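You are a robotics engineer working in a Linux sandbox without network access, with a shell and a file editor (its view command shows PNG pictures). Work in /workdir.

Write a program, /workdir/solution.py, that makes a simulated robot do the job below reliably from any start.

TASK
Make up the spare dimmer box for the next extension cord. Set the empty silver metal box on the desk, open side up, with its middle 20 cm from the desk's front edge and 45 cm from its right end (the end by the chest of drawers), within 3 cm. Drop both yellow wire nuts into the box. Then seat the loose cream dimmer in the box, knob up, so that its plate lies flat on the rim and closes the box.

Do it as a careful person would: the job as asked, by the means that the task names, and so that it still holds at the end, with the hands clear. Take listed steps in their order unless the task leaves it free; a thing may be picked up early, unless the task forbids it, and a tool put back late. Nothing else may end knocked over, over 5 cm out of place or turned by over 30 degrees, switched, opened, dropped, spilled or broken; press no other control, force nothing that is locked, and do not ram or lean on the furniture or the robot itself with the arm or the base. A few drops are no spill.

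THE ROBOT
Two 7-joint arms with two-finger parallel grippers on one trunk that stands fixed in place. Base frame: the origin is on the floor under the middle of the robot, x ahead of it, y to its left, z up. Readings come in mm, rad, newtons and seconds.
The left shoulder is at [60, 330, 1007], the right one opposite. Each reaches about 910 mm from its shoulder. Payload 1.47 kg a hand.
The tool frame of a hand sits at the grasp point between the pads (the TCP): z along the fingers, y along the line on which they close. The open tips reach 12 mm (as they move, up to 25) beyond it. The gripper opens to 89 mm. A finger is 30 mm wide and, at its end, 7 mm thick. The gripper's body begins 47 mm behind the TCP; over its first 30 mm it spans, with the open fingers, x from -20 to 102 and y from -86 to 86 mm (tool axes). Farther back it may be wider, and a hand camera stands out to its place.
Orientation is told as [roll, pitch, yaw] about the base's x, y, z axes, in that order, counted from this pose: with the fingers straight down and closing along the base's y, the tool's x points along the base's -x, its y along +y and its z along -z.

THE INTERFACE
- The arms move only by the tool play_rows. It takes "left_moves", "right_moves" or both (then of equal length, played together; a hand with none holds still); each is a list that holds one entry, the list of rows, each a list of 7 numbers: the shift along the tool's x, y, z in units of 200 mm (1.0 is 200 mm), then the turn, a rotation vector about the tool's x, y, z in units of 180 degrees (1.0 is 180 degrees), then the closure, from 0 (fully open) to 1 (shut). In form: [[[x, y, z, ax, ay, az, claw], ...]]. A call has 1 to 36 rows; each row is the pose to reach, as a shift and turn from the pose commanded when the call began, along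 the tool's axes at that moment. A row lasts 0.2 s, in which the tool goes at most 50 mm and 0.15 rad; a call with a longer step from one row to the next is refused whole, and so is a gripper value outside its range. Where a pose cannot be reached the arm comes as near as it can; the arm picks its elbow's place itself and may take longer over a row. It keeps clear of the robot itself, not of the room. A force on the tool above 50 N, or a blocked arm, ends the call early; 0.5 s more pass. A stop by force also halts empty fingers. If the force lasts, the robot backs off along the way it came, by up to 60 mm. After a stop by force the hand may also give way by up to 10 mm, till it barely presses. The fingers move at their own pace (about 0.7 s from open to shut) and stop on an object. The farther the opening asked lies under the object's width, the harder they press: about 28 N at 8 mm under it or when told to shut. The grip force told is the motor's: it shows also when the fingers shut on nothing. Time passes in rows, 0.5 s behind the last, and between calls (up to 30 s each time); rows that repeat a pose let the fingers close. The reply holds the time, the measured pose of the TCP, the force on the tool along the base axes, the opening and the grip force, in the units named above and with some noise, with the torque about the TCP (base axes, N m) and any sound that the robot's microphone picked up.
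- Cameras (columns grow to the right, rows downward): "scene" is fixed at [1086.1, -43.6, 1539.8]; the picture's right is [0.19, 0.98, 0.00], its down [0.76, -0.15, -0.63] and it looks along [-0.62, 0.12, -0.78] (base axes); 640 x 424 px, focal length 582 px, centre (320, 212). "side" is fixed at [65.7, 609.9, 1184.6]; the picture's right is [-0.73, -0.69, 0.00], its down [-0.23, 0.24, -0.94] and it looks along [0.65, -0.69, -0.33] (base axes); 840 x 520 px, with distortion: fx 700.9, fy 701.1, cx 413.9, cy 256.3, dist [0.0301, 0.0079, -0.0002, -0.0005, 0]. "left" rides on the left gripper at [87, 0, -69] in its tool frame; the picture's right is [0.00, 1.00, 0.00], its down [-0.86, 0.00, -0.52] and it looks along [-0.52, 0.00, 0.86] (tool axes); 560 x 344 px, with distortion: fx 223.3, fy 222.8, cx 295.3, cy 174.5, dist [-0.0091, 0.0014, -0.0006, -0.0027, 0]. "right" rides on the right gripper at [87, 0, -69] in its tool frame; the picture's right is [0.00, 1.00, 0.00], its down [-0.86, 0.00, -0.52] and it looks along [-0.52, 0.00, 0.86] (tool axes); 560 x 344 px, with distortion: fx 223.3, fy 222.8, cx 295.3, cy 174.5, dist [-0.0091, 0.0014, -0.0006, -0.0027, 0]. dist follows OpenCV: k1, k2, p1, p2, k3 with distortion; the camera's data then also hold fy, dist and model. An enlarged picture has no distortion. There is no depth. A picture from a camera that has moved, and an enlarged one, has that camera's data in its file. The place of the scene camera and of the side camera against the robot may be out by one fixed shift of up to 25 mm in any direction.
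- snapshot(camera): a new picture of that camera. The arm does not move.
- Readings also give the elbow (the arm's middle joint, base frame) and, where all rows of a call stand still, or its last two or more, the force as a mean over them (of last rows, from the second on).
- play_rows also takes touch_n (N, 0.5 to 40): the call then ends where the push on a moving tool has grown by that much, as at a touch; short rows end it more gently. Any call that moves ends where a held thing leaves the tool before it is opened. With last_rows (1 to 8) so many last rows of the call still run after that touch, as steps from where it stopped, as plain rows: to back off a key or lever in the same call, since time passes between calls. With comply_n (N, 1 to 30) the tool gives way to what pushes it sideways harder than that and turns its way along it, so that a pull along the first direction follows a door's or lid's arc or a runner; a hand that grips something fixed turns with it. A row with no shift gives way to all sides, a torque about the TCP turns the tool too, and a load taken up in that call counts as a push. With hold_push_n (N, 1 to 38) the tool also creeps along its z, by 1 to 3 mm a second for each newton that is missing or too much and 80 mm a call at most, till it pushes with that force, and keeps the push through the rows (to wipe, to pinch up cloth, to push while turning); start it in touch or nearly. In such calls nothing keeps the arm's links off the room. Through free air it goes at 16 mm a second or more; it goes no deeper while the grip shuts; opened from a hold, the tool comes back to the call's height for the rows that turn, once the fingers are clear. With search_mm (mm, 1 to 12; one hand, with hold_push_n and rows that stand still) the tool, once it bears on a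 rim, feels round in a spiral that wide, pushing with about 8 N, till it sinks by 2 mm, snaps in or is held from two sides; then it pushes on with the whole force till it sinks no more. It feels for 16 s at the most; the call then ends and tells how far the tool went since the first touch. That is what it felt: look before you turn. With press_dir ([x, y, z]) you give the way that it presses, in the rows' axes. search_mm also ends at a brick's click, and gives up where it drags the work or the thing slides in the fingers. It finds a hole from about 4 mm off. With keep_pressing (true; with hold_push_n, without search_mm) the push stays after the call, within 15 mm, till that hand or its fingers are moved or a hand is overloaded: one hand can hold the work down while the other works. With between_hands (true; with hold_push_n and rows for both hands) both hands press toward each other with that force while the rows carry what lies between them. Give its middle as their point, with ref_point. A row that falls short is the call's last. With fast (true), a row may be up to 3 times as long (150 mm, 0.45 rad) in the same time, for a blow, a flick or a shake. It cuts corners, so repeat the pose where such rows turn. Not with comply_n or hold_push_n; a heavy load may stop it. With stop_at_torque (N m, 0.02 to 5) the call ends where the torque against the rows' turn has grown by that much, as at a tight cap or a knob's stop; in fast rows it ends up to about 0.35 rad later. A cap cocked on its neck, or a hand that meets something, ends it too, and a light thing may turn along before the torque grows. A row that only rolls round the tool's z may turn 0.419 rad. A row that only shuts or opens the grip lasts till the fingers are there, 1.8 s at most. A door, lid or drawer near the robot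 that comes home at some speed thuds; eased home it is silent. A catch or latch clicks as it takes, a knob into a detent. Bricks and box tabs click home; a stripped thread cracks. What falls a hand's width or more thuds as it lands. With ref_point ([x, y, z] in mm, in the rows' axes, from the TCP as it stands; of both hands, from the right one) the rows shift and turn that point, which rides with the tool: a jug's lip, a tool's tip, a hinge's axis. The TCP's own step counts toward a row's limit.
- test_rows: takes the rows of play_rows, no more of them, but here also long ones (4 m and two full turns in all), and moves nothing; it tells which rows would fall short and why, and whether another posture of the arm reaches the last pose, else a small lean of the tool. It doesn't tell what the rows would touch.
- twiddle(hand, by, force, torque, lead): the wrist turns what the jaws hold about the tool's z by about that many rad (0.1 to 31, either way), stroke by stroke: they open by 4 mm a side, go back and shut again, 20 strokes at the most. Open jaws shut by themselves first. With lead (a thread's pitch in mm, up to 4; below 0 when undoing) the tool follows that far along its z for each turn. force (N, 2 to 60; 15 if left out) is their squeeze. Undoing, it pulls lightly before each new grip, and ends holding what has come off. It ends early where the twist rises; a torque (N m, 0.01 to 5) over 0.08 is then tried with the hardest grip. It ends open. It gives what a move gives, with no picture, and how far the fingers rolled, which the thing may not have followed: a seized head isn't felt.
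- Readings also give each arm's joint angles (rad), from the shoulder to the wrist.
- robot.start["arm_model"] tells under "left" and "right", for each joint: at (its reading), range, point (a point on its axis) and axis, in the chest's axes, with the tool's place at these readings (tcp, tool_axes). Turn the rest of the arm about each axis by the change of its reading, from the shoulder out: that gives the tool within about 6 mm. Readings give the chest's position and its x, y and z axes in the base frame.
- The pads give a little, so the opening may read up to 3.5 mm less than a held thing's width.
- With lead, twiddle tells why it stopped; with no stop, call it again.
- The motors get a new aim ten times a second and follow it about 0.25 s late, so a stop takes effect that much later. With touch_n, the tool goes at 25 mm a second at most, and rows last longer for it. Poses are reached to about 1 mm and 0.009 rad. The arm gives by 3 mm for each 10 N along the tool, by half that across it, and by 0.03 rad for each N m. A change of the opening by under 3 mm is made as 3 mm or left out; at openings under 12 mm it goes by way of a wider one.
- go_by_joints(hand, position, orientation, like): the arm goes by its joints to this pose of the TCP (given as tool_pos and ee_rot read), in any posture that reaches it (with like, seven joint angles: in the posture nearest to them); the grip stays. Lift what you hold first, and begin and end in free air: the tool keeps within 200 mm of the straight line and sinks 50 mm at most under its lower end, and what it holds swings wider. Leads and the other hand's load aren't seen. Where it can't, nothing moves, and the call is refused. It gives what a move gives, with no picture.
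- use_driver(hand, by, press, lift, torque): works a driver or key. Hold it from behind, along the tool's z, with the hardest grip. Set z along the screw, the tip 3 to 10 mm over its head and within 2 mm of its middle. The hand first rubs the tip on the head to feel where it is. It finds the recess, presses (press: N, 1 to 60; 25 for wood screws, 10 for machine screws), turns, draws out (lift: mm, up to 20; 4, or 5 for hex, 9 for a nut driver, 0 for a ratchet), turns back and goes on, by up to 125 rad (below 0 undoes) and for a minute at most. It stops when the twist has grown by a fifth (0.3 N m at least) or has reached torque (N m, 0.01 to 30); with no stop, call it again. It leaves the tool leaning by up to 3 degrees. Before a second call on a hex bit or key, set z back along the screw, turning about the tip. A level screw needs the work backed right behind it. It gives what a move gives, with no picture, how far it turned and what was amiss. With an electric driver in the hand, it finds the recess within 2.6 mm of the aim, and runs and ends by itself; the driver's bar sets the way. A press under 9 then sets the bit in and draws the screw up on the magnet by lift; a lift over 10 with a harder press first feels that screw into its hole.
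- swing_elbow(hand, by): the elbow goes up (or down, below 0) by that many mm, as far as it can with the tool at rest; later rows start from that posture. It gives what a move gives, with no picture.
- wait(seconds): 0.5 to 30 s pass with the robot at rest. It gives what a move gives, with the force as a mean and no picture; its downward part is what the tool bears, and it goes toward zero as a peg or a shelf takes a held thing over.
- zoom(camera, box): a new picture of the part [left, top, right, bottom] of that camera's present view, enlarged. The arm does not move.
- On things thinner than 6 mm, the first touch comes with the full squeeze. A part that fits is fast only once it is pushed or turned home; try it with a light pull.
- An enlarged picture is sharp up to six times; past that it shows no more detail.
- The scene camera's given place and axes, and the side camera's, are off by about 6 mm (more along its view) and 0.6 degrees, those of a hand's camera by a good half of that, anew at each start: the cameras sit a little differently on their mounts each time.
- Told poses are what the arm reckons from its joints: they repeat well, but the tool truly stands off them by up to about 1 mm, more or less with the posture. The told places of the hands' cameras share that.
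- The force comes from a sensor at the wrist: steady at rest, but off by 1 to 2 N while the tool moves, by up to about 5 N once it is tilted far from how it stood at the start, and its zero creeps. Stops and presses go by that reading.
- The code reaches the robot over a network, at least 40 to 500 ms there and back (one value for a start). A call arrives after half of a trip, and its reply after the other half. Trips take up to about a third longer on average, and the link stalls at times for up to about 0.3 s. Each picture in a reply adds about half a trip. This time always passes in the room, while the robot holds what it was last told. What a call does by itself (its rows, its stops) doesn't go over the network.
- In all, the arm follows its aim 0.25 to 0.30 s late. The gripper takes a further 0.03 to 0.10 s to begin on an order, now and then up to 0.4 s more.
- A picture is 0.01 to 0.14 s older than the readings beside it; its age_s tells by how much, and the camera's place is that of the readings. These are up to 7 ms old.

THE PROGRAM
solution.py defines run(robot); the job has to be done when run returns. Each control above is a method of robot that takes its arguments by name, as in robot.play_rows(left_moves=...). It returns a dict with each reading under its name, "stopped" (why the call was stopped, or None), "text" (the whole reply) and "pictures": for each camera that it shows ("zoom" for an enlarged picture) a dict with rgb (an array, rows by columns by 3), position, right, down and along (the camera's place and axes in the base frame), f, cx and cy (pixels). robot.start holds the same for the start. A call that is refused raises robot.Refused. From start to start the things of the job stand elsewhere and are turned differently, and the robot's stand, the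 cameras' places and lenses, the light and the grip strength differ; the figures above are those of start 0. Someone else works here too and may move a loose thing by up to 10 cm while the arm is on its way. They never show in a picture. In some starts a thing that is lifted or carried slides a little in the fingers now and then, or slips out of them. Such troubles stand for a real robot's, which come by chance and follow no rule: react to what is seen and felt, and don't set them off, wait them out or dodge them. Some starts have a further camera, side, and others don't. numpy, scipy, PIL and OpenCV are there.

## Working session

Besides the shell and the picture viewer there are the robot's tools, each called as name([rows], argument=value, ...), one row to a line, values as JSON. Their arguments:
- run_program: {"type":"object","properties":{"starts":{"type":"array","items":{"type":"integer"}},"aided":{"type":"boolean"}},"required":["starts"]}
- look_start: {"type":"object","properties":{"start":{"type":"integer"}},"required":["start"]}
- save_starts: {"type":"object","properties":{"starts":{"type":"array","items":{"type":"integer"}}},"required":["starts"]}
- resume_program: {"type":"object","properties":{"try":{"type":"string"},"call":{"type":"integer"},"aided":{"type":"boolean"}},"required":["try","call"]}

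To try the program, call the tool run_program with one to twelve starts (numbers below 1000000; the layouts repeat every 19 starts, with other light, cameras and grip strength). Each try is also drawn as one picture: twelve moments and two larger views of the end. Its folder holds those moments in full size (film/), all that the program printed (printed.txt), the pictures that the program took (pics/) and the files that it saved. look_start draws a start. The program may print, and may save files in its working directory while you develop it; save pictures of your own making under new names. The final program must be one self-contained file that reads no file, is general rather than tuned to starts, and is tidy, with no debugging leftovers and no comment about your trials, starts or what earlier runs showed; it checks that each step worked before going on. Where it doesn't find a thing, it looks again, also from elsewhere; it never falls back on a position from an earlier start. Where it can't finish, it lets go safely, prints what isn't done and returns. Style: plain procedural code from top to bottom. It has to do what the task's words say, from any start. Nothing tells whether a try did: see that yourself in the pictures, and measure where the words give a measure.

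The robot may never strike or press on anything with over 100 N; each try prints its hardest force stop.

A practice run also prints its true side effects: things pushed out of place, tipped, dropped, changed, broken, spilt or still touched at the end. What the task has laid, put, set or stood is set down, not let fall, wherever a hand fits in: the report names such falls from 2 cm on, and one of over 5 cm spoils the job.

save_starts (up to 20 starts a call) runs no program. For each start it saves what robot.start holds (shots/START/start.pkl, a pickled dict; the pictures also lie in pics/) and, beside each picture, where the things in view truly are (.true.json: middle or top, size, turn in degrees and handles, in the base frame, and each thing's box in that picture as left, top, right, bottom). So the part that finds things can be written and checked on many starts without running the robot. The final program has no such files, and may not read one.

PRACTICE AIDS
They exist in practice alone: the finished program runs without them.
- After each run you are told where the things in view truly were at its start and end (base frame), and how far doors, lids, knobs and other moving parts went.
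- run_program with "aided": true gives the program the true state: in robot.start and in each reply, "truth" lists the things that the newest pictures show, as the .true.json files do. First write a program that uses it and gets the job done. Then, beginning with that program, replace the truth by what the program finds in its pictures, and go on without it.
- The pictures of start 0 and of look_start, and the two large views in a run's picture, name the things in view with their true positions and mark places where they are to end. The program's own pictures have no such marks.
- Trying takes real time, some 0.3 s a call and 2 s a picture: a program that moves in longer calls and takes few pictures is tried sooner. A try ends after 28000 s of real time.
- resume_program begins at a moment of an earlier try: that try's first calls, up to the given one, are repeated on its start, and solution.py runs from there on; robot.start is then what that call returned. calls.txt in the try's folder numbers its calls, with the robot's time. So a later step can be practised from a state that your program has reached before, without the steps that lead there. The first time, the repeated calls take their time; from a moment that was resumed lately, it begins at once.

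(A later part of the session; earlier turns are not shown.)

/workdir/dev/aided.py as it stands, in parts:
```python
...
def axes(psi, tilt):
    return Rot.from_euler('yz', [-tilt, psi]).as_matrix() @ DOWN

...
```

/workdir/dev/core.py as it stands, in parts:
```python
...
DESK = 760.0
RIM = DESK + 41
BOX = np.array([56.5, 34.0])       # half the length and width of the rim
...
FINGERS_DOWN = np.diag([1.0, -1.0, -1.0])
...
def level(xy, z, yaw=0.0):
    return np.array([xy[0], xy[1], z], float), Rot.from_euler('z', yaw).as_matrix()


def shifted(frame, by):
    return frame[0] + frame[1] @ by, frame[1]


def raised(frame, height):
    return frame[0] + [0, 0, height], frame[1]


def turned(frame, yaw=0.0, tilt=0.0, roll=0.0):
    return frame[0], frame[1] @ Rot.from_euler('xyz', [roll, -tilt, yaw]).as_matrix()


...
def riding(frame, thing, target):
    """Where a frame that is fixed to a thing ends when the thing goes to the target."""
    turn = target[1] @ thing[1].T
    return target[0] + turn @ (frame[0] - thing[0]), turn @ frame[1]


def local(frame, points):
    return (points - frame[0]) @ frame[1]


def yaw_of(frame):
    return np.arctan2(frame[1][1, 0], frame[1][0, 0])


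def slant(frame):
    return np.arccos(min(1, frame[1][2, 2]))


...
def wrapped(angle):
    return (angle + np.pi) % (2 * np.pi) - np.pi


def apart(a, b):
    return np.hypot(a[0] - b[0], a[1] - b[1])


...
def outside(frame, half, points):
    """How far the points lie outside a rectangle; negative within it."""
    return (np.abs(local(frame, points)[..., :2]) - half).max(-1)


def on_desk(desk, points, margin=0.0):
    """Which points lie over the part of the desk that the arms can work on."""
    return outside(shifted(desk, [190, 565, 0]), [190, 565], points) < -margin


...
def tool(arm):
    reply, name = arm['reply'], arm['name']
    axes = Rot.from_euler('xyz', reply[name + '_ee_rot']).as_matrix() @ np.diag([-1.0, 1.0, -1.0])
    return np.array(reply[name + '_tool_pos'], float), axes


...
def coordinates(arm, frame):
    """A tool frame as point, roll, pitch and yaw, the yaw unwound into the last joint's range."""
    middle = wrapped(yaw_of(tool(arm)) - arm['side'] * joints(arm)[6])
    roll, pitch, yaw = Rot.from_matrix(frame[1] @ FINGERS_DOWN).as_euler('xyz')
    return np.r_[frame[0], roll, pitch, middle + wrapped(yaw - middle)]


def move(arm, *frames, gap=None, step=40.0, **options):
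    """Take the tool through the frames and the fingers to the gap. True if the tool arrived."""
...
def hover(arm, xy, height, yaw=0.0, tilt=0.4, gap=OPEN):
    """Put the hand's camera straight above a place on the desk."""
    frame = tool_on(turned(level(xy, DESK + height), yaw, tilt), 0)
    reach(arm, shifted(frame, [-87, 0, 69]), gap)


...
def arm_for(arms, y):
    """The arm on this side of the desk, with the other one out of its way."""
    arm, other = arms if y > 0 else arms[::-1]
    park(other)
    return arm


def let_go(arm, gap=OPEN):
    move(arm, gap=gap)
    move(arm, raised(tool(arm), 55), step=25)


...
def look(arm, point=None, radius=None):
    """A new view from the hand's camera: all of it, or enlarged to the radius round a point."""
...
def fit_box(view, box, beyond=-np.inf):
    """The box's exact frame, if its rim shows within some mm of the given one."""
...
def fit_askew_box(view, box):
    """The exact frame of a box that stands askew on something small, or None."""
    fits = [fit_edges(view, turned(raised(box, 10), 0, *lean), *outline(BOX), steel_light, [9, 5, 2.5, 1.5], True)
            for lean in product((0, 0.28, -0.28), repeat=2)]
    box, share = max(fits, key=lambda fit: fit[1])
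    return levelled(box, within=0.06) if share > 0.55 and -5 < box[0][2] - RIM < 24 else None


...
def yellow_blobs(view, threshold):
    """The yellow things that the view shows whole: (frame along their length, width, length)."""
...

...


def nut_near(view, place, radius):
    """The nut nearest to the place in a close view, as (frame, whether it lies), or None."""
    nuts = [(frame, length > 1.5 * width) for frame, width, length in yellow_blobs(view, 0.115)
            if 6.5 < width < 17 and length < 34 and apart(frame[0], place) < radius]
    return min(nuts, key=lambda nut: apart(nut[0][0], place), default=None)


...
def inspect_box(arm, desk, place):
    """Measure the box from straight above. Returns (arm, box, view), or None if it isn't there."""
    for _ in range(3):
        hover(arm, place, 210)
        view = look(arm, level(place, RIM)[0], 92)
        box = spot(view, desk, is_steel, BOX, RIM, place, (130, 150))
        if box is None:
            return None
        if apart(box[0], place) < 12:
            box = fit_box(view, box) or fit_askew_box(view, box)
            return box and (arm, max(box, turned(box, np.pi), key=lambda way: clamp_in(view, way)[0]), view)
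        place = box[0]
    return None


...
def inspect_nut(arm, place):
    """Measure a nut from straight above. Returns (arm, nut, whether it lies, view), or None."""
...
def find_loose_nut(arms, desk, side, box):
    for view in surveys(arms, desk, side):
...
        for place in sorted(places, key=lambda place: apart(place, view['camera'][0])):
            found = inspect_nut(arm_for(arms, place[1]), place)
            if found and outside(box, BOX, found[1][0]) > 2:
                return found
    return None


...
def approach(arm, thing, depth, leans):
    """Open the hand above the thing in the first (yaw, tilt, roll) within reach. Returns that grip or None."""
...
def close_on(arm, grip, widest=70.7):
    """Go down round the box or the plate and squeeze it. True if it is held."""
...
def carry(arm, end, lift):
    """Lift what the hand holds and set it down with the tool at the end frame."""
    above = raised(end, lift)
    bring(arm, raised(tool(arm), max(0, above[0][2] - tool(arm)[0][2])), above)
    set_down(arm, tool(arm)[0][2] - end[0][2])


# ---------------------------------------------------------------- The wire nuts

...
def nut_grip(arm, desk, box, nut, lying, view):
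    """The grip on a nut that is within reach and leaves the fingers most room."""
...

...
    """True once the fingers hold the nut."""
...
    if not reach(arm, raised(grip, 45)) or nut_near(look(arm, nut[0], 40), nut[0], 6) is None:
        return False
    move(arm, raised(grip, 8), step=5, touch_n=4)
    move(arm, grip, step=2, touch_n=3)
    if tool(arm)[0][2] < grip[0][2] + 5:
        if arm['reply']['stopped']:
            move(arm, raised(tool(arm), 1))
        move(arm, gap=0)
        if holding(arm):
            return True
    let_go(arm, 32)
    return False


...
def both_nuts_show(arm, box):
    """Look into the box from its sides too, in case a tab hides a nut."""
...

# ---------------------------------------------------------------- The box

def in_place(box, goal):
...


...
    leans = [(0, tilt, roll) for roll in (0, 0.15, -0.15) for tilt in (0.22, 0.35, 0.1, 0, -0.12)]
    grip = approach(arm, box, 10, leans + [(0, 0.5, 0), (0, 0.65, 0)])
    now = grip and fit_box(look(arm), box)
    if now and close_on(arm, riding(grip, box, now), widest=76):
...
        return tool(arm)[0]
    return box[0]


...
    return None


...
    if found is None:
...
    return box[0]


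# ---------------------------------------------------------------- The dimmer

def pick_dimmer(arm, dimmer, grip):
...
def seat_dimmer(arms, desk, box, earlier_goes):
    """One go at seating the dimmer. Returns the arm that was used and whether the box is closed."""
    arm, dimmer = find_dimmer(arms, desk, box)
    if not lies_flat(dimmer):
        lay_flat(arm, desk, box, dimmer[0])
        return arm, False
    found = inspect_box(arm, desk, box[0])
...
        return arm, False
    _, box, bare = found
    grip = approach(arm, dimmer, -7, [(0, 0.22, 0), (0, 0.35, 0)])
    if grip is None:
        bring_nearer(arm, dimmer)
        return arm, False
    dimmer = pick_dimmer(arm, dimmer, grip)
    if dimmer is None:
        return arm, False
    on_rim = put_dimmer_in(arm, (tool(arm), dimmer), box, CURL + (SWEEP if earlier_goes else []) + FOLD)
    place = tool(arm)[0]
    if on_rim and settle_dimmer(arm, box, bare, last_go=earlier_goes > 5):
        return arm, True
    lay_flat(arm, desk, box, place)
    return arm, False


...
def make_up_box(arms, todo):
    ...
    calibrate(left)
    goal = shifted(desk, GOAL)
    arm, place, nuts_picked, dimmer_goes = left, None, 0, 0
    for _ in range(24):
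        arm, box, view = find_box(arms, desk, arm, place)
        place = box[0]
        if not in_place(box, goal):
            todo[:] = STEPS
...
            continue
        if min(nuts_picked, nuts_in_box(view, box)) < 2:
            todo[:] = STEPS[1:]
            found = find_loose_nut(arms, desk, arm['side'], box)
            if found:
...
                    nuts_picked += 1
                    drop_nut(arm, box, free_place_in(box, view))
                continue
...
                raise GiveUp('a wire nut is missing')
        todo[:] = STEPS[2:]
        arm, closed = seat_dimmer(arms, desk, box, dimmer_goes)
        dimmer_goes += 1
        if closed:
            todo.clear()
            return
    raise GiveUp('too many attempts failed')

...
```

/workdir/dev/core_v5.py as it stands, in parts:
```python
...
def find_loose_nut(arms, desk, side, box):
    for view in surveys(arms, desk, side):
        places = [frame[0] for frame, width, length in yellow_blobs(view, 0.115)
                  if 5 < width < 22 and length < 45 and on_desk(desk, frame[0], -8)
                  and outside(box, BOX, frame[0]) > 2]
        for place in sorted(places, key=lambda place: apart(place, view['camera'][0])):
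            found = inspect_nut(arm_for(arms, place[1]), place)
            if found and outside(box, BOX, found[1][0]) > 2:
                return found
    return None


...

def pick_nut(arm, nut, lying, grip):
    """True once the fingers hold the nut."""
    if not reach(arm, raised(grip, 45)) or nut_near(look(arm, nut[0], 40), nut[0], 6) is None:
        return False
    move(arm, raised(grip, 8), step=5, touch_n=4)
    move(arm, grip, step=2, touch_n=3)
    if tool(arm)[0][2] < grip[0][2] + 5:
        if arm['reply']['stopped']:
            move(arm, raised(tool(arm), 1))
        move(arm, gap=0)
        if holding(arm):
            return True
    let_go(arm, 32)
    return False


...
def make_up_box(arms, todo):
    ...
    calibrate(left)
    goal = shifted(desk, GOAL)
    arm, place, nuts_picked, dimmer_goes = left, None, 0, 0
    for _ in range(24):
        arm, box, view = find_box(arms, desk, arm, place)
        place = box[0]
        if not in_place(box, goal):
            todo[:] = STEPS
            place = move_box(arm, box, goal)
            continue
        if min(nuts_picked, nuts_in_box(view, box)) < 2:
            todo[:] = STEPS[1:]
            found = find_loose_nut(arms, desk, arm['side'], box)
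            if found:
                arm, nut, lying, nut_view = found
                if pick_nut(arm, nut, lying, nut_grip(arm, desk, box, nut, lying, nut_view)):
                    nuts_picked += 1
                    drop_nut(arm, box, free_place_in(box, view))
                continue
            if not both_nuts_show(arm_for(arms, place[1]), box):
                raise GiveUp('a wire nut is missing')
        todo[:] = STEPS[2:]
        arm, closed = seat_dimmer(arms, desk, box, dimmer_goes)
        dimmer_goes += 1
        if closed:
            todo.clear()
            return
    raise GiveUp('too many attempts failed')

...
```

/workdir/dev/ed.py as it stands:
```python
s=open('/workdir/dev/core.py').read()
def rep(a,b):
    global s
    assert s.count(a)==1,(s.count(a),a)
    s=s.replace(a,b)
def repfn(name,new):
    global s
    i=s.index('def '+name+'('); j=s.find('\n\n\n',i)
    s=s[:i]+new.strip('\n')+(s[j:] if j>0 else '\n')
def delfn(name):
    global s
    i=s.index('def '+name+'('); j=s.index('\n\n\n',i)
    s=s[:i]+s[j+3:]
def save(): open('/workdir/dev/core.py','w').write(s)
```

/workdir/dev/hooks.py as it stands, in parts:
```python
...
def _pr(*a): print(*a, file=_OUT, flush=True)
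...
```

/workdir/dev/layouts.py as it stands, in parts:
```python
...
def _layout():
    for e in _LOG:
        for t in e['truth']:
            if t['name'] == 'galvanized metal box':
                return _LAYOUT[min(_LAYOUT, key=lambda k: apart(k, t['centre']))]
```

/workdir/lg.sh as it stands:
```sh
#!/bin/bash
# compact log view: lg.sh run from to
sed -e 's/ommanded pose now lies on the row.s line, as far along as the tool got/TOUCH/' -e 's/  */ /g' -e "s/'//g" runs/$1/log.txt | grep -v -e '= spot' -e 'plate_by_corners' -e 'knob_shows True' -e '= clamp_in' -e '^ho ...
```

```bash
cd /workdir/dev; cp core.py core_v5.py; python3 - <<'E'
from ed import *
# one blob test for high views
rep('''def nut_near(view, place, radius):''','''def nut_places(view):
    """Where a view from high up shows something of a nut's colour and size."""
    return [frame[0] for frame, width, length in yellow_blobs(view, 0.115) if 5 < width < 22 and length < 45]


def nut_near(view, place, radius):''')
rep('''        places = [frame[0] for frame, width, length in yellow_blobs(view, 0.115)
                  if 5 < width < 22 and length < 45 and on_desk(desk, frame[0], -8)
                  and outside(box, BOX, frame[0]) > 2]
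''','''        places = [place for place in nut_places(view) if on_desk(desk, place, -8) and outside(box, BOX, place) > 2]
''')
# the box's section goes behind that of the nuts
import ed
i=ed.s.index('# ---------------------------------------------------------------- The box')
j=ed.s.index('# ---------------------------------------------------------------- The wire nuts')
ed.s=ed.s[:i]+ed.s[j:]
rep('''# ---------------------------------------------------------------- The dimmer
''','''# ---------------------------------------------------------------- The box

def in_place(box, goal):
    return apart(box[0], goal[0]) < 10 and abs(wrapped(yaw_of(box) - yaw_of(goal))) < 0.12 and slant(box) < 0.06


def move_box(arm, box, target):
    """One go at carrying the box to the target. Returns where to look for it next."""
    leans = [(0, tilt, roll) for roll in (0, 0.15, -0.15) for tilt in (0.22, 0.35, 0.1, 0, -0.12)]
    grip = approach(arm, box, 10, leans + [(0, 0.5, 0), (0, 0.65, 0)])
    now = grip and fit_box(look(arm), box)
    if now and close_on(arm, riding(grip, box, now), widest=76):
        carry(arm, riding(grip, box, target), 43)
        return tool(arm)[0]
    return box[0]


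def nut_in_the_way(arm, box, goal):
    """A nut that lies where the box is to stand, as inspect_nut gives it, or None."""
    hover(arm, goal[0], 250)
    for place in nut_places(look(arm, goal[0], 110)):
        if outside(goal, BOX, place) < 14 and outside(box, BOX, place) > 2:
            return inspect_nut(arm, place)
    return None


def place_box(arm, desk, box, goal):
    """One step toward the box standing flat in its place. Returns where to look for it next."""
    if slant(box) >= 0.06 and outside(goal, BOX, box[0]) < 45:
        return move_box(arm, box, shifted(goal, [0, 115 * arm['side'], 0]))
    found = nut_in_the_way(arm, box, goal)
    if found is None:
        return move_box(arm, box, goal)
    if pick_nut(desk, box, *found):
        nearer = shifted(goal, [-115 - local(goal, found[1][0])[0], 0, 0])
        carry(arm, riding(tool(arm), goal, nearer), 45)
    return box[0]


# ---------------------------------------------------------------- The dimmer
''')
rep('''def pick_nut(arm, nut, lying, grip):
    """True once the fingers hold the nut."""
''','''def pick_nut(desk, box, arm, nut, lying, view):
    """True once the fingers hold the nut."""
    grip = nut_grip(arm, desk, box, nut, lying, view)
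''')
rep('''            place = move_box(arm, box, goal)
''','''            place = place_box(arm, desk, box, goal)
''')
rep('''                arm, nut, lying, nut_view = found
                if pick_nut(arm, nut, lying, nut_grip(arm, desk, box, nut, lying, nut_view)):
''','''                arm = found[0]
                if pick_nut(desk, box, *found):
''')
rep('''            if not both_nuts_show(arm_for(arms, place[1]), box):
''','''            if nuts_picked < 2 or not both_nuts_show(arm_for(arms, place[1]), box):
''')
rep('''    found = inspect_box(arm, desk, box[0])
    if found is None:
        return arm, False
''','''    found = inspect_box(arm, desk, box[0])
    if found is None or not in_place(found[1], box):
        return arm, False
''')
save()
E
cd ..; awk 'length>120' dev/core.py; cat dev/res.py; cat dev/r1.py; cat dev/f1.py; cat dev/f2.py
```

```text
def mkarms(robot, mounts, gains, gaps):
    arms = []
    for (name, side), m, g, gap in zip((('left', 1), ('right', -1)), mounts, gains, gaps):
        arm = {'robot': robot, 'name': name, 'side': side, 'reply': robot.wait(seconds=0.5), 'gap': gap,
               'mount': np.array(m), 'gain': np.array(g), 'lens': as_view(robot.snapshot(camera=name)['pictures'][name])}
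        arm['lens tool'] = tool(arm)
        arms.append(arm)
    return arms
def _run(robot):
    arms,desk=_setup(robot); arm=arms[1]; _pr('FAULT')
    for k in range(3):
        arm,box,view=find_box(arms,desk,arm_for(arms,-1),shifted(desk,GOAL)[0])
        arm,ok=seat_dimmer(arms,desk,box,1+k)
        if ok: print('ok',k); break
_F = {0: -105, 1: -80, 4: -70, 6: -50, 9: -20, 16: 0, 17: -42, 2: -10}
_B = {3: (0, 0), 13: (35, 0), 12: (0, 20), 18: (10, 30), 10: (50, 25), 5: (0, 44)}
_put = put_dimmer_in; _N = [0, 0]
def put_dimmer_in(arm, hold, box):
    _N[0] += 1
    if _N[0] > 1 or _layout() not in _F: return _put(arm, hold, box)
    f = _F[_layout()]
    way = [shifted(box, p) for p in ([-118, -80, 24], [-118, 0, 24], [min(f, -96), 0, 36], [f, 0, 36])]
    move(arm, raised(hold[0], 54), *[riding(*hold, w) for w in way], step=18)
    _pr('FAULT', f); move(arm, gap=OPEN); move(arm, shifted(tool(arm), [0, 0, -55]))
_seat = seat_dimmer; _M = [0]
def seat_dimmer(*a):
    _M[0] += 1
    if _M[0] > 4: raise GiveUp('dev limit')
    return _seat(*a)
_mb = move_box
def move_box(arm, box, goal):
    _N[1] += 1
    if _N[1] > 1 or _layout() not in _B: return _mb(arm, box, goal)
    nut = max([t['centre'] for e in _LOG for t in e['truth'] if t['name'] == 'yellow wire nut'], key=lambda c: -apart(c, goal[0]))
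    to = shifted(level(nut, RIM + 30, 0.4 * yaw_of(box)), [*_B[_layout()], 0])
    grip = approach(arm, box, 10, [(0, tilt, roll) for roll in (0, 0.15, -0.15) for tilt in (0.22, 0.35, 0.1, 0, -0.12)])
    now = fit_box(look(arm), box)
    if not now: _N[1] = 0; return box[0]
    close_on(arm, riding(grip, box, now))
    move(arm, raised(tool(arm), 32), riding(grip, box, to), step=22)
    _pr('FAULT box'); let_go(arm)
    return goal[0]
_E = {0: (1, 3, -3), 1: (-5, 2, 1), 2: (0, -2, 4), 3: (-3, 0, -5), 4: (3, 3, 2), 6: (0, 0, 2), 8: (-6, 4, -3), 9: (0, -4, -2)}
_co, _sd = carry_over, settle_dimmer; _K = [0]
def _off(box):
    x, y, a = _E[_layout()]
    return turned(shifted(box, [x, y, 0]), np.radians(a))
_lo = lower_onto_rim
def lower_onto_rim(arm, hold, box):
    _K[0] += 1
    if _K[0] == 1: _pr('FAULT', _E[_layout()]); box = _off(box)
    return _lo(arm, hold, box)
def settle_dimmer(arm, box, bare):
    if _K[0] == 1: bare = dict(bare, camera=riding(bare['camera'], box, _off(box))); box = _off(box)
    return _sd(arm, box, bare)
```

```bash
cd /workdir/dev; python3 - <<'E'
from ed import *
rep('''            box = fit_box(view, box) or fit_askew_box(view, box)
''','''            flat = fit_box(view, box)
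            box = flat if flat and flat[0][2] < RIM + 3 else fit_askew_box(view, box) or flat
''')
save()
E
cat > f3.py <<'E'
# layout: (nut offset from goal, tip it over, skip first check)
_G = {11: ((20, 5), 0, 1), 0: ((-45, 0), 1, 1), 2: ((0, 25), 0, 1), 3: ((48, -25), 1, 1), 4: ((0, 0), 0, 0), 8: ((30, -20), 1, 0)}
_DROP = {1: 0.3, 5: 0.6, 7: 0.9, 9: 0.5}
_pb, _nw, _mb = place_box, nut_in_the_way, move_box; _K = [0, 0, 0]
def place_box(arm, desk, box, goal):
    _K[0] += 1
    if _K[0] == 1 and _layout() in _G:
        off, tip, _ = _G[_layout()]
        arms = [_ARMS['left'], _ARMS['right']]
        found = find_loose_nut(arms, desk, 1, box); a = found[0]
        if pick_nut(desk, box, *found):
            to = turned(level(shifted(goal, [*off, 0])[0], DESK + 8 + 10 * tip, yaw_of(tool(a))), 0, 0.6 * tip)
            carry(a, riding(tool(a), level(found[1][0], DESK + 8, yaw_of(tool(a))), to), 45)
            _pr('FAULT'); arm_for(arms, 1)
        else: _K[0] = 0
        return box[0]
    return _pb(arm, desk, box, goal)
def nut_in_the_way(*a):
    _K[1] += 1
    if _K[1] == 1 and _layout() in _G and _G[_layout()][2]: return None
    return _nw(*a)
_carry = carry
def carry(arm, end, lift):
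    _K[2] += 1
    if _K[2] == 1 and _layout() in _DROP:
        f = _DROP[_layout()]; above = raised(end, lift)
        move(arm, raised(tool(arm), lift))
        a, b = coordinates(arm, tool(arm)), coordinates(arm, above)
        path = np.linspace(a, b, 19)[1:]; point, axes = tool(arm)
        turns = Rot.from_matrix(axes.T @ Rot.from_euler('xyz', path[:, 3:]).as_matrix() @ FINGERS_DOWN)
        rows = np.c_[(path[:, :3] - point) @ axes / 200, turns.as_rotvec() / np.pi, (np.arange(18) < 18 * f - 2) * (1 - 55 / 89)]
        arm['reply'] = arm['robot'].play_rows(left_moves=[rows.tolist()]); _pr('FAULT drop'); let_go(arm); return
    _carry(arm, end, lift)
E
cd ..; grep -n "_layout" -r dev/*.py fl.sh | grep -e def -e fl.sh; cat fl.sh
```

```text
dev/layouts.py:3:def _layout():
#!/bin/bash
n=$(./lg.sh $1 | grep -n FAULT | head -1 | cut -d: -f1); W=260 ./lg.sh $1 $((n+${2:-0})) $((n+${3:-30})) | sed -e 's/(yel[^)]*), //g' | cut -c1-150
```

```bash
cd /workdir; cut -c1-300 dev/layouts.py; cat dev/core.py dev/hooks.py dev/layouts.py dev/f3.py > solution.py; python3 -c "import ast;ast.parse(open('solution.py').read())"
```

```text
_LAYOUT = {(682, 225): 0, (570, 327): 1, (700, 213): 2, (563, 323): 3, (640, 383): 4, (761, 431): 5, (705, 344): 6, (715, 261): 7, (655, 365): 8, (657, 190): 9, (696, 219): 10, (619, 401): 11, (743, 233): 12, (722, 193): 13, (682, 276): 14, (560, 126): 15, (736, 269): 16, (600, 311): 17, (680, 352):
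def _layout():
    for e in _LOG:
        for t in e['truth']:
            if t['name'] == 'galvanized metal box':
                return _LAYOUT[min(_LAYOUT, key=lambda k: apart(k, t['centre']))]
```

run_program(starts=[2025,0,2,3,4,8,1,5,7,9], aided=true)

```text
start 2025: the program ran to its end; ended at 279 s after 170 calls; force stops 0; side effects: none; picture: runs/036_start2025/film.png
truly, at the start (base frame, mm): galvanized metal box middle [619.0, 401.0, 780.0], turned -90.0 degrees; desk front strip top [600.0, 450.0, 760.0], turned -90.0 degrees; yellow wire nut middle [644.0, 202.0, 769.0], turned 49.0 degrees; yellow wire nut middle [700.0, -231.0, 769.0], turned 54.0 degrees; cream dimmer middle [515.0, -204.0, 773.0], turned 111.0 degrees; cream dimmer knob middle [515.0, -204.0, 794.0], turned to 0.0 degrees (shut 0.0, open 300.0); second plate screw middle [530.0, -243.0, 786.0], turned to -0.0 degrees (shut 1080.0, open 0.0); near clamp screw middle [608.0, 342.0, 787.0], turned to -0.0 degrees (shut 720.0, open 0.0); clamp strap middle [619.0, 342.0, 785.0], slid to 0.1 (shut 2.0, open 0.0); spare dimmer lead middle [531.0, -276.0, 762.0]; far clamp screw middle [631.0, 342.0, 787.0], turned to -0.0 degrees (shut 720.0, open 0.0); spare dimmer lead middle [551.0, -268.0, 762.0]
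truly, at the end (base frame, mm): galvanized metal box middle [667.0, 34.0, 780.0], turned 0.0 degrees; desk front strip top [600.0, 450.0, 760.0], turned -90.0 degrees; yellow wire nut middle [699.0, 29.0, 768.0], turned -113.0 degrees; yellow wire nut middle [691.0, 43.0, 772.0], turned 51.0 degrees; cream dimmer middle [660.0, 34.0, 793.0], turned 0.0 degrees; second plate screw middle [618.0, 34.0, 806.0], turned to -0.0 degrees (shut 1080.0, open 0.0); cream dimmer knob middle [660.0, 34.0, 814.0], turned to 0.0 degrees (shut 0.0, open 300.0); spare dimmer lead middle [629.0, 53.0, 772.0]
truly, parts that move: cream dimmer knob turns from 0 (shut) to 300 (open) degrees: 0 at the start, 0 to 0 on the way, 0 at the end; second plate screw turns from 1080 (shut) to 0 (open) degrees: -0 at the start, -0 to -0 on the way, -0 at the end; near clamp screw turns from 720 (shut) to 0 (open) degrees: -0 at the start, -0 to -0 on the way, 0 at the end; clamp strap slides from 2 (shut) to 0 (open) mm: 0.1 at the start, 0.1 to 0.1 on the way, 0.1 at the end; far clamp screw turns from 720 (shut) to 0 (open) degrees: -0 at the start, -0 to -0 on the way, 0 at the end; first plate screw turns from 1080 (shut) to 0 (open) degrees: -0 at the start, -0 to -0 on the way, 0 at the end
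Done: the box is in its place, with both wire nuts in it and the dimmer seated.

start 0: the program ran to its end; ended at 289 s after 162 calls; force stops 0; side effects: none; picture: runs/036_start0/film.png
truly, at the start (base frame, mm): galvanized metal box middle [682.0, 225.0, 780.0], turned -90.0 degrees; desk front strip top [600.0, 450.0, 760.0], turned -90.0 degrees; yellow wire nut middle [677.0, 327.0, 769.0], turned -146.0 degrees; yellow wire nut middle [467.0, -262.0, 769.0], turned 0.0 degrees; cream dimmer middle [652.0, -223.0, 773.0], turned -171.0 degrees; clamp strap middle [682.0, 166.0, 785.0], slid to 0.1 (shut 2.0, open 0.0); cream dimmer knob middle [652.0, -223.0, 794.0], turned to 0.0 degrees (shut 0.0, open 300.0); spare dimmer lead middle [722.0, -201.0, 762.0]; spare dimmer lead middle [725.0, -222.0, 762.0]
truly, at the end (base frame, mm): galvanized metal box middle [667.0, 29.0, 780.0], turned -1.0 degrees; desk front strip top [600.0, 450.0, 760.0], turned -90.0 degrees; yellow wire nut middle [693.0, 39.0, 772.0], turned -145.0 degrees; yellow wire nut middle [691.0, 19.0, 772.0], turned -2.0 degrees; cream dimmer middle [660.0, 29.0, 793.0], turned -1.0 degrees; second plate screw middle [618.0, 30.0, 806.0], turned to -0.0 degrees (shut 1080.0, open 0.0); cream dimmer knob middle [660.0, 29.0, 814.0], turned to 0.0 degrees (shut 0.0, open 300.0); spare dimmer lead middle [629.0, 50.0, 772.0]
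truly, parts that move: clamp strap slides from 2 (shut) to 0 (open) mm: 0.1 at the start, 0.1 to 0.1 on the way, 0.1 at the end; cream dimmer knob turns from 0 (shut) to 300 (open) degrees: 0 at the start, 0 to 0 on the way, 0 at the end; first plate screw turns from 1080 (shut) to 0 (open) degrees: -0 at the start, -0 to -0 on the way, -0 at the end; second plate screw turns from 1080 (shut) to 0 (open) degrees: -0 at the start, -0 to -0 on the way, -0 at the end; near clamp screw turns from 720 (shut) to 0 (open) degrees: -0 at the start, -0 to -0 on the way, 0 at the end; far clamp screw turns from 720 (shut) to 0 (open) degrees: -0 at the start, -0 to -0 on the way, 0 at the end; wire stripper handle turns from 0 (shut) to 18 (open) degrees: 0 at the start, 0 to 0 on the way, 0 at the end; spinner wheel turns from 0 (shut) to 360 (open) degrees: -0 at the start, -0 to -0 on the way, -0 at the end
Done: the box is in its place, with both wire nuts in it and the dimmer seated.

start 2: the program ran to its end; ended at 307 s after 209 calls; force stops 0; side effects: none; picture: runs/036_start2/film.png
truly, at the start (base frame, mm): galvanized metal box middle [700.0, 213.0, 780.0], turned -90.0 degrees; desk front strip top [600.0, 350.0, 760.0], turned -90.0 degrees; yellow wire nut middle [525.0, -26.0, 769.0], turned 124.0 degrees; yellow wire nut middle [479.0, -7.0, 769.0], turned -81.0 degrees; cream dimmer middle [620.0, -431.0, 773.0], turned 41.0 degrees; cream dimmer knob middle [620.0, -431.0, 794.0], turned to 0.0 degrees (shut 0.0, open 300.0); spare dimmer lead middle [558.0, -471.0, 762.0]
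truly, at the end (base frame, mm): galvanized metal box middle [675.0, -25.0, 790.0], turned -26.0 degrees; desk front strip top [600.0, 350.0, 760.0], turned -90.0 degrees; yellow wire nut middle [525.0, -26.0, 769.0], turned 124.0 degrees; yellow wire nut middle [681.0, 8.0, 769.0], turned -98.0 degrees; cream dimmer middle [620.0, -431.0, 773.0], turned 41.0 degrees; cream dimmer knob middle [620.0, -431.0, 794.0], turned to 0.0 degrees (shut 0.0, open 300.0); spare dimmer lead middle [558.0, -471.0, 762.0]; spare dimmer lead middle [572.0, -487.0, 762.0]
truly, parts that move: cream dimmer knob turns from 0 (shut) to 300 (open) degrees: 0 at the start, 0 to 0 on the way, 0 at the end; clamp strap slides from 2 (shut) to 0 (open) mm: 0.1 at the start, 0.1 to 0.1 on the way, 0.1 at the end; first plate screw turns from 1080 (shut) to 0 (open) degrees: -0 at the start, -0 to -0 on the way, -0 at the end; second plate screw turns from 1080 (shut) to 0 (open) degrees: -0 at the start, -0 to -0 on the way, -0 at the end; near clamp screw turns from 720 (shut) to 0 (open) degrees: -0 at the start, -0 to -0 on the way, 0 at the end; far clamp screw turns from 720 (shut) to 0 (open) degrees: -0 at the start, -0 to -0 on the way, 0 at the end; wire stripper handle turns from 0 (shut) to 18 (open) degrees: 0 at the start, 0 to 0 on the way, 0 at the end; spinner wheel turns from 0 (shut) to 360 (open) degrees: -0 at the start, -0 to -0 on the way, -0 at the end
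Stopped, as too many attempts failed. Not done: set the box in its place; drop both wire nuts into the box; seat the dimmer.

start 3: the program ran to its end; ended at 245 s after 163 calls; force stops 0; side effects: none; picture: runs/036_start3/film.png
truly, at the start (base frame, mm): galvanized metal box middle [563.0, 323.0, 780.0], turned -90.0 degrees; desk front strip top [550.0, 450.0, 760.0], turned -90.0 degrees; yellow wire nut middle [667.0, 139.0, 769.0], turned -48.0 degrees; yellow wire nut middle [447.0, -249.0, 769.0], turned 70.0 degrees; cream dimmer middle [650.0, -321.0, 773.0], turned 97.0 degrees; near clamp screw middle [552.0, 264.0, 787.0], turned to -0.0 degrees (shut 720.0, open 0.0); clamp strap middle [563.0, 264.0, 785.0], slid to 0.1 (shut 2.0, open 0.0); far clamp screw middle [575.0, 264.0, 787.0], turned to -0.0 degrees (shut 720.0, open 0.0); cream dimmer knob middle [650.0, -321.0, 794.0], turned to 0.0 degrees (shut 0.0, open 300.0); short screwdriver middle [740.0, -168.0, 769.0], turned -82.0 degrees; spare dimmer lead middle [648.0, -395.0, 762.0]; spare dimmer lead middle [669.0, -392.0, 762.0]
truly, at the end (base frame, mm): galvanized metal box middle [616.0, 32.0, 780.0], turned 0.0 degrees; desk front strip top [550.0, 450.0, 760.0], turned -90.0 degrees; yellow wire nut middle [640.0, 42.0, 772.0], turned -77.0 degrees; yellow wire nut middle [639.0, 23.0, 772.0], turned 75.0 degrees; cream dimmer middle [609.0, 32.0, 793.0], turned 0.0 degrees; second plate screw middle [568.0, 32.0, 806.0], turned to 0.0 degrees (shut 1080.0, open 0.0); cream dimmer knob middle [609.0, 32.0, 814.0], turned to 0.0 degrees (shut 0.0, open 300.0)
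truly, parts that move: near clamp screw turns from 720 (shut) to 0 (open) degrees: -0 at the start, -0 to -0 on the way, 0 at the end; clamp strap slides from 2 (shut) to 0 (open) mm: 0.1 at the start, 0.1 to 0.1 on the way, 0.1 at the end; far clamp screw turns from 720 (shut) to 0 (open) degrees: -0 at the start, -0 to -0 on the way, 0 at the end; cream dimmer knob turns from 0 (shut) to 300 (open) degrees: 0 at the start, 0 to 0 on the way, 0 at the end; first plate screw turns from 1080 (shut) to 0 (open) degrees: -0 at the start, -0 to -0 on the way, -0 at the end; second plate screw turns from 1080 (shut) to 0 (open) degrees: -0 at the start, -0 to -0 on the way, 0 at the end; wire stripper handle turns from 0 (shut) to 18 (open) degrees: 0 at the start, 0 to 0 on the way, 0 at the end
Done: the box is in its place, with both wire nuts in it and the dimmer seated.

start 4: the program ran to its end; ended at 194 s after 124 calls; force stops 0; side effects: none; picture: runs/036_start4/film.png
truly, at the start (base frame, mm): galvanized metal box middle [640.0, 383.0, 780.0], turned -90.0 degrees; desk front strip top [600.0, 350.0, 760.0], turned -90.0 degrees; yellow wire nut middle [517.0, -41.0, 769.0], turned 115.0 degrees; yellow wire nut middle [504.0, -3.0, 769.0], turned -40.0 degrees; cream dimmer middle [657.0, -375.0, 773.0], turned 6.0 degrees; clamp strap middle [640.0, 324.0, 785.0], slid to 0.1 (shut 2.0, open 0.0)
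truly, at the end (base frame, mm): galvanized metal box middle [661.0, -66.0, 780.0], turned -1.0 degrees; desk front strip top [600.0, 350.0, 760.0], turned -90.0 degrees; yellow wire nut middle [687.0, -55.0, 772.0], turned 110.0 degrees; yellow wire nut middle [683.0, -74.0, 772.0], turned -44.0 degrees; cream dimmer middle [654.0, -66.0, 793.0], turned -1.0 degrees; second plate screw middle [613.0, -65.0, 806.0], turned to 0.0 degrees (shut 1080.0, open 0.0); cream dimmer knob middle [654.0, -66.0, 814.0], turned to 0.0 degrees (shut 0.0, open 300.0); spare dimmer lead middle [623.0, -86.0, 772.0]
truly, parts that move: clamp strap slides from 2 (shut) to 0 (open) mm: 0.1 at the start, 0.1 to 0.1 on the way, 0.1 at the end; cream dimmer knob turns from 0 (shut) to 300 (open) degrees: 0 at the start, 0 to 0 on the way, 0 at the end; second plate screw turns from 1080 (shut) to 0 (open) degrees: -0 at the start, -0 to -0 on the way, 0 at the end; first plate screw turns from 1080 (shut) to 0 (open) degrees: -0 at the start, -0 to -0 on the way, -0 at the end; wire stripper handle turns from 0 (shut) to 18 (open) degrees: 0 at the start, 0 to 0 on the way, 0 at the end; near clamp screw turns from 720 (shut) to 0 (open) degrees: -0 at the start, -0 to -0 on the way, 0 at the end; far clamp screw turns from 720 (shut) to 0 (open) degrees: -0 at the start, -0 to -0 on the way, 0 at the end; near clamp screw turns from 720 (shut) to 0 (open) degrees: -0 at the start, -0 to -0 on the way, -0 at the end
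Done: the box is in its place, with both wire nuts in it and the dimmer seated.

start 8: the program ran to its end; ended at 183 s after 110 calls; force stops 0; side effects: none; picture: runs/036_start8/film.png
truly, at the start (base frame, mm): galvanized metal box middle [655.0, 365.0, 780.0], turned -90.0 degrees; desk front strip top [600.0, 350.0, 760.0], turned -90.0 degrees; yellow wire nut middle [493.0, 258.0, 769.0], turned 133.0 degrees; yellow wire nut middle [470.0, -170.0, 769.0], turned 26.0 degrees; cream dimmer middle [669.0, -278.0, 773.0], turned -4.0 degrees; spare dimmer lead middle [597.0, -263.0, 762.0]; spare dimmer lead middle [596.0, -284.0, 762.0]; cream dimmer knob middle [669.0, -278.0, 794.0], turned to 0.0 degrees (shut 0.0, open 300.0); clamp strap middle [655.0, 306.0, 785.0], slid to 0.1 (shut 2.0, open 0.0)
truly, at the end (base frame, mm): galvanized metal box middle [665.0, -66.0, 780.0], turned 0.0 degrees; desk front strip top [600.0, 350.0, 760.0], turned -90.0 degrees; yellow wire nut middle [664.0, -59.0, 768.0], turned 89.0 degrees; yellow wire nut middle [691.0, -75.0, 772.0], turned 20.0 degrees; cream dimmer middle [658.0, -66.0, 793.0], turned 0.0 degrees; second plate screw middle [616.0, -66.0, 806.0], turned to -0.0 degrees (shut 1080.0, open 0.0); cream dimmer knob middle [658.0, -66.0, 814.0], turned to 0.0 degrees (shut 0.0, open 300.0); spare dimmer lead middle [627.0, -86.0, 772.0]
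truly, parts that move: cream dimmer knob turns from 0 (shut) to 300 (open) degrees: 0 at the start, 0 to 0 on the way, 0 at the end; clamp strap slides from 2 (shut) to 0 (open) mm: 0.1 at the start, 0.1 to 0.1 on the way, 0.1 at the end; second plate screw turns from 1080 (shut) to 0 (open) degrees: -0 at the start, -0 to -0 on the way, -0 at the end; first plate screw turns from 1080 (shut) to 0 (open) degrees: -0 at the start, -0 to -0 on the way, 0 at the end; wire stripper handle turns from 0 (shut) to 18 (open) degrees: 0 at the start, 0 to 0 on the way, 0 at the end; near clamp screw turns from 720 (shut) to 0 (open) degrees: -0 at the start, -0 to -0 on the way, 0 at the end; far clamp screw turns from 720 (shut) to 0 (open) degrees: -0 at the start, -0 to -0 on the way, 0 at the end; near clamp screw turns from 720 (shut) to 0 (open) degrees: -0 at the start, -0 to -0 on the way, 0 at the end
Done: the box is in its place, with both wire nuts in it and the dimmer seated.

start 1: the program ran to its end; ended at 221 s after 125 calls; force stops 0; side effects: none; picture: runs/036_start1/film.png
truly, at the start (base frame, mm): galvanized metal box middle [570.0, 327.0, 780.0], turned -90.0 degrees; desk front strip top [550.0, 400.0, 760.0], turned -90.0 degrees; yellow wire nut middle [438.0, 42.0, 769.0], turned 113.0 degrees; yellow wire nut middle [565.0, 98.0, 769.0], turned -9.0 degrees; cream dimmer middle [635.0, -387.0, 773.0], turned -77.0 degrees; near clamp screw middle [559.0, 268.0, 787.0], turned to -0.0 degrees (shut 720.0, open 0.0); clamp strap middle [570.0, 268.0, 785.0], slid to 0.1 (shut 2.0, open 0.0); far clamp screw middle [582.0, 268.0, 787.0], turned to -0.0 degrees (shut 720.0, open 0.0)
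truly, at the end (base frame, mm): galvanized metal box middle [614.0, -20.0, 780.0], turned -2.0 degrees; desk front strip top [550.0, 400.0, 760.0], turned -90.0 degrees; yellow wire nut middle [639.0, -30.0, 772.0], turned 108.0 degrees; yellow wire nut middle [645.0, -13.0, 772.0], turned -20.0 degrees; cream dimmer middle [607.0, -20.0, 793.0], turned -1.0 degrees; second plate screw middle [565.0, -19.0, 806.0], turned to 0.0 degrees (shut 1080.0, open 0.0); cream dimmer knob middle [607.0, -20.0, 814.0], turned to 0.0 degrees (shut 0.0, open 300.0); spare dimmer lead middle [577.0, -39.0, 772.0]
truly, parts that move: near clamp screw turns from 720 (shut) to 0 (open) degrees: -0 at the start, -0 to -0 on the way, 0 at the end; clamp strap slides from 2 (shut) to 0 (open) mm: 0.1 at the start, 0.1 to 0.1 on the way, 0.1 at the end; far clamp screw turns from 720 (shut) to 0 (open) degrees: -0 at the start, -0 to -0 on the way, 0 at the end; cream dimmer knob turns from 0 (shut) to 300 (open) degrees: 0 at the start, 0 to 0 on the way, 0 at the end; second plate screw turns from 1080 (shut) to 0 (open) degrees: -0 at the start, -0 to -0 on the way, 0 at the end; first plate screw turns from 1080 (shut) to 0 (open) degrees: -0 at the start, -0 to -0 on the way, -0 at the end; wire stripper handle turns from 0 (shut) to 18 (open) degrees: 0 at the start, 0 to 0 on the way, 0 at the end; spinner wheel turns from 0 (shut) to 360 (open) degrees: -0 at the start, -0 to -0 on the way, -0 at the end
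Done: the box is in its place, with both wire nuts in it and the dimmer seated.

start 5: the program ran to its end; ended at 220 s after 119 calls; force stops 0; side effects: none; picture: runs/036_start5/film.png
truly, at the start (base frame, mm): galvanized metal box middle [761.0, 431.0, 780.0], turned -90.0 degrees; desk front strip top [650.0, 450.0, 760.0], turned -90.0 degrees; yellow wire nut middle [750.0, 170.0, 769.0], turned -45.0 degrees; yellow wire nut middle [578.0, -194.0, 769.0], turned 92.0 degrees; cream dimmer middle [596.0, -321.0, 773.0], turned 128.0 degrees; cream dimmer knob middle [596.0, -321.0, 794.0], turned to 0.0 degrees (shut 0.0, open 300.0); spare dimmer lead middle [632.0, -385.0, 762.0]; spare dimmer lead middle [649.0, -372.0, 762.0]
truly, at the end (base frame, mm): galvanized metal box middle [720.0, 32.0, 780.0], turned 0.0 degrees; desk front strip top [650.0, 450.0, 760.0], turned -90.0 degrees; yellow wire nut middle [745.0, 43.0, 772.0], turned -45.0 degrees; yellow wire nut middle [744.0, 22.0, 772.0], turned 93.0 degrees; cream dimmer middle [712.0, 32.0, 793.0], turned 0.0 degrees; second plate screw middle [671.0, 32.0, 806.0], turned to 0.0 degrees (shut 1080.0, open 0.0); cream dimmer knob middle [712.0, 32.0, 814.0], turned to 0.0 degrees (shut 0.0, open 300.0); spare dimmer lead middle [678.0, 52.0, 775.0]
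truly, parts that move: cream dimmer knob turns from 0 (shut) to 300 (open) degrees: 0 at the start, 0 to 0 on the way, 0 at the end; first plate screw turns from 1080 (shut) to 0 (open) degrees: -0 at the start, -0 to -0 on the way, -0 at the end; second plate screw turns from 1080 (shut) to 0 (open) degrees: -0 at the start, -0 to -0 on the way, 0 at the end; clamp strap slides from 2 (shut) to 0 (open) mm: 0.1 at the start, 0.1 to 0.1 on the way, 0.1 at the end; near clamp screw turns from 720 (shut) to 0 (open) degrees: -0 at the start, -0 to -0 on the way, 0 at the end; far clamp screw turns from 720 (shut) to 0 (open) degrees: -0 at the start, -0 to -0 on the way, 0 at the end; wire stripper handle turns from 0 (shut) to 18 (open) degrees: 0 at the start, 0 to 0 on the way, 0 at the end; white dimmer knob turns from 0 (shut) to 300 (open) degrees: -0 at the start, -0 to -0 on the way, -0 at the end
Done: the box is in its place, with both wire nuts in it and the dimmer seated.

start 7: the program ran to its end; ended at 203 s after 125 calls; force stops 0; side effects: none; picture: runs/036_start7/film.png
truly, at the start (base frame, mm): galvanized metal box middle [715.0, 261.0, 780.0], turned -90.0 degrees; desk front strip top [600.0, 400.0, 760.0], turned -90.0 degrees; yellow wire nut middle [615.0, 271.0, 769.0], turned -170.0 degrees; yellow wire nut middle [473.0, -132.0, 769.0], turned -106.0 degrees; cream dimmer middle [563.0, -267.0, 773.0], turned 180.0 degrees; cream dimmer knob middle [563.0, -267.0, 794.0], turned to 0.0 degrees (shut 0.0, open 300.0); spare dimmer lead middle [636.0, -257.0, 762.0]; spare dimmer lead middle [636.0, -278.0, 762.0]
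truly, at the end (base frame, mm): galvanized metal box middle [666.0, -15.0, 780.0], turned 1.0 degrees; desk front strip top [600.0, 400.0, 760.0], turned -90.0 degrees; yellow wire nut middle [693.0, -8.0, 768.0], turned -86.0 degrees; yellow wire nut middle [691.0, -25.0, 772.0], turned -104.0 degrees; cream dimmer middle [659.0, -16.0, 793.0], turned 1.0 degrees; second plate screw middle [617.0, -16.0, 806.0], turned to 0.0 degrees (shut 1080.0, open 0.0)
truly, parts that move: cream dimmer knob turns from 0 (shut) to 300 (open) degrees: 0 at the start, 0 to 0 on the way, 0 at the end; second plate screw turns from 1080 (shut) to 0 (open) degrees: -0 at the start, -0 to -0 on the way, 0 at the end; first plate screw turns from 1080 (shut) to 0 (open) degrees: -0 at the start, -0 to -0 on the way, -0 at the end; near clamp screw turns from 720 (shut) to 0 (open) degrees: -0 at the start, -0 to -0 on the way, 0 at the end; clamp strap slides from 2 (shut) to 0 (open) mm: 0.1 at the start, 0.1 to 0.1 on the way, 0.1 at the end; far clamp screw turns from 720 (shut) to 0 (open) degrees: -0 at the start, -0 to -0 on the way, 0 at the end; wire stripper handle turns from 0 (shut) to 18 (open) degrees: 0 at the start, 0 to 0 on the way, 0 at the end; spinner wheel turns from 0 (shut) to 360 (open) degrees: -0 at the start, -0 to -0 on the way, -0 at the end
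Done: the box is in its place, with both wire nuts in it and the dimmer seated.

start 9: the program ran to its end; ended at 195 s after 134 calls; force stops 0; side effects: none; picture: runs/036_start9/film.png
truly, at the start (base frame, mm): galvanized metal box middle [657.0, 190.0, 780.0], turned -90.0 degrees; desk front strip top [600.0, 400.0, 760.0], turned -90.0 degrees; yellow wire nut middle [522.0, 144.0, 769.0], turned 19.0 degrees; yellow wire nut middle [472.0, -330.0, 769.0], turned -7.0 degrees; cream dimmer middle [582.0, -389.0, 773.0], turned -27.0 degrees; spare dimmer lead middle [522.0, -347.0, 762.0]; second plate screw middle [545.0, -370.0, 786.0], turned to -0.0 degrees (shut 1080.0, open 0.0); spare dimmer lead middle [512.0, -365.0, 762.0]; cream dimmer knob middle [582.0, -389.0, 794.0], turned to 0.0 degrees (shut 0.0, open 300.0); first plate screw middle [619.0, -408.0, 786.0], turned to -0.0 degrees (shut 1080.0, open 0.0); near clamp screw middle [646.0, 131.0, 787.0], turned to -0.0 degrees (shut 720.0, open 0.0); clamp strap middle [657.0, 131.0, 785.0], slid to 0.1 (shut 2.0, open 0.0); short screwdriver middle [790.0, -218.0, 769.0], turned -82.0 degrees; far clamp screw middle [669.0, 131.0, 787.0], turned to -0.0 degrees (shut 720.0, open 0.0)
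truly, at the end (base frame, mm): galvanized metal box middle [665.0, -17.0, 780.0], turned -1.0 degrees; desk front strip top [600.0, 400.0, 760.0], turned -90.0 degrees; yellow wire nut middle [689.0, -5.0, 772.0], turned 12.0 degrees; yellow wire nut middle [687.0, -26.0, 772.0], turned -15.0 degrees; cream dimmer middle [657.0, -17.0, 793.0], turned -1.0 degrees; second plate screw middle [616.0, -16.0, 806.0], turned to 0.0 degrees (shut 1080.0, open 0.0)
truly, parts that move: second plate screw turns from 1080 (shut) to 0 (open) degrees: -0 at the start, -0 to -0 on the way, 0 at the end; cream dimmer knob turns from 0 (shut) to 300 (open) degrees: 0 at the start, 0 to 0 on the way, 0 at the end; first plate screw turns from 1080 (shut) to 0 (open) degrees: -0 at the start, -0 to -0 on the way, 0 at the end; near clamp screw turns from 720 (shut) to 0 (open) degrees: -0 at the start, -0 to -0 on the way, 0 at the end; clamp strap slides from 2 (shut) to 0 (open) mm: 0.1 at the start, 0.1 to 0.1 on the way, 0.1 at the end; far clamp screw turns from 720 (shut) to 0 (open) degrees: -0 at the start, -0 to -0 on the way, 0 at the end
Done: the box is in its place, with both wire nuts in it and the dimmer seated.
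```

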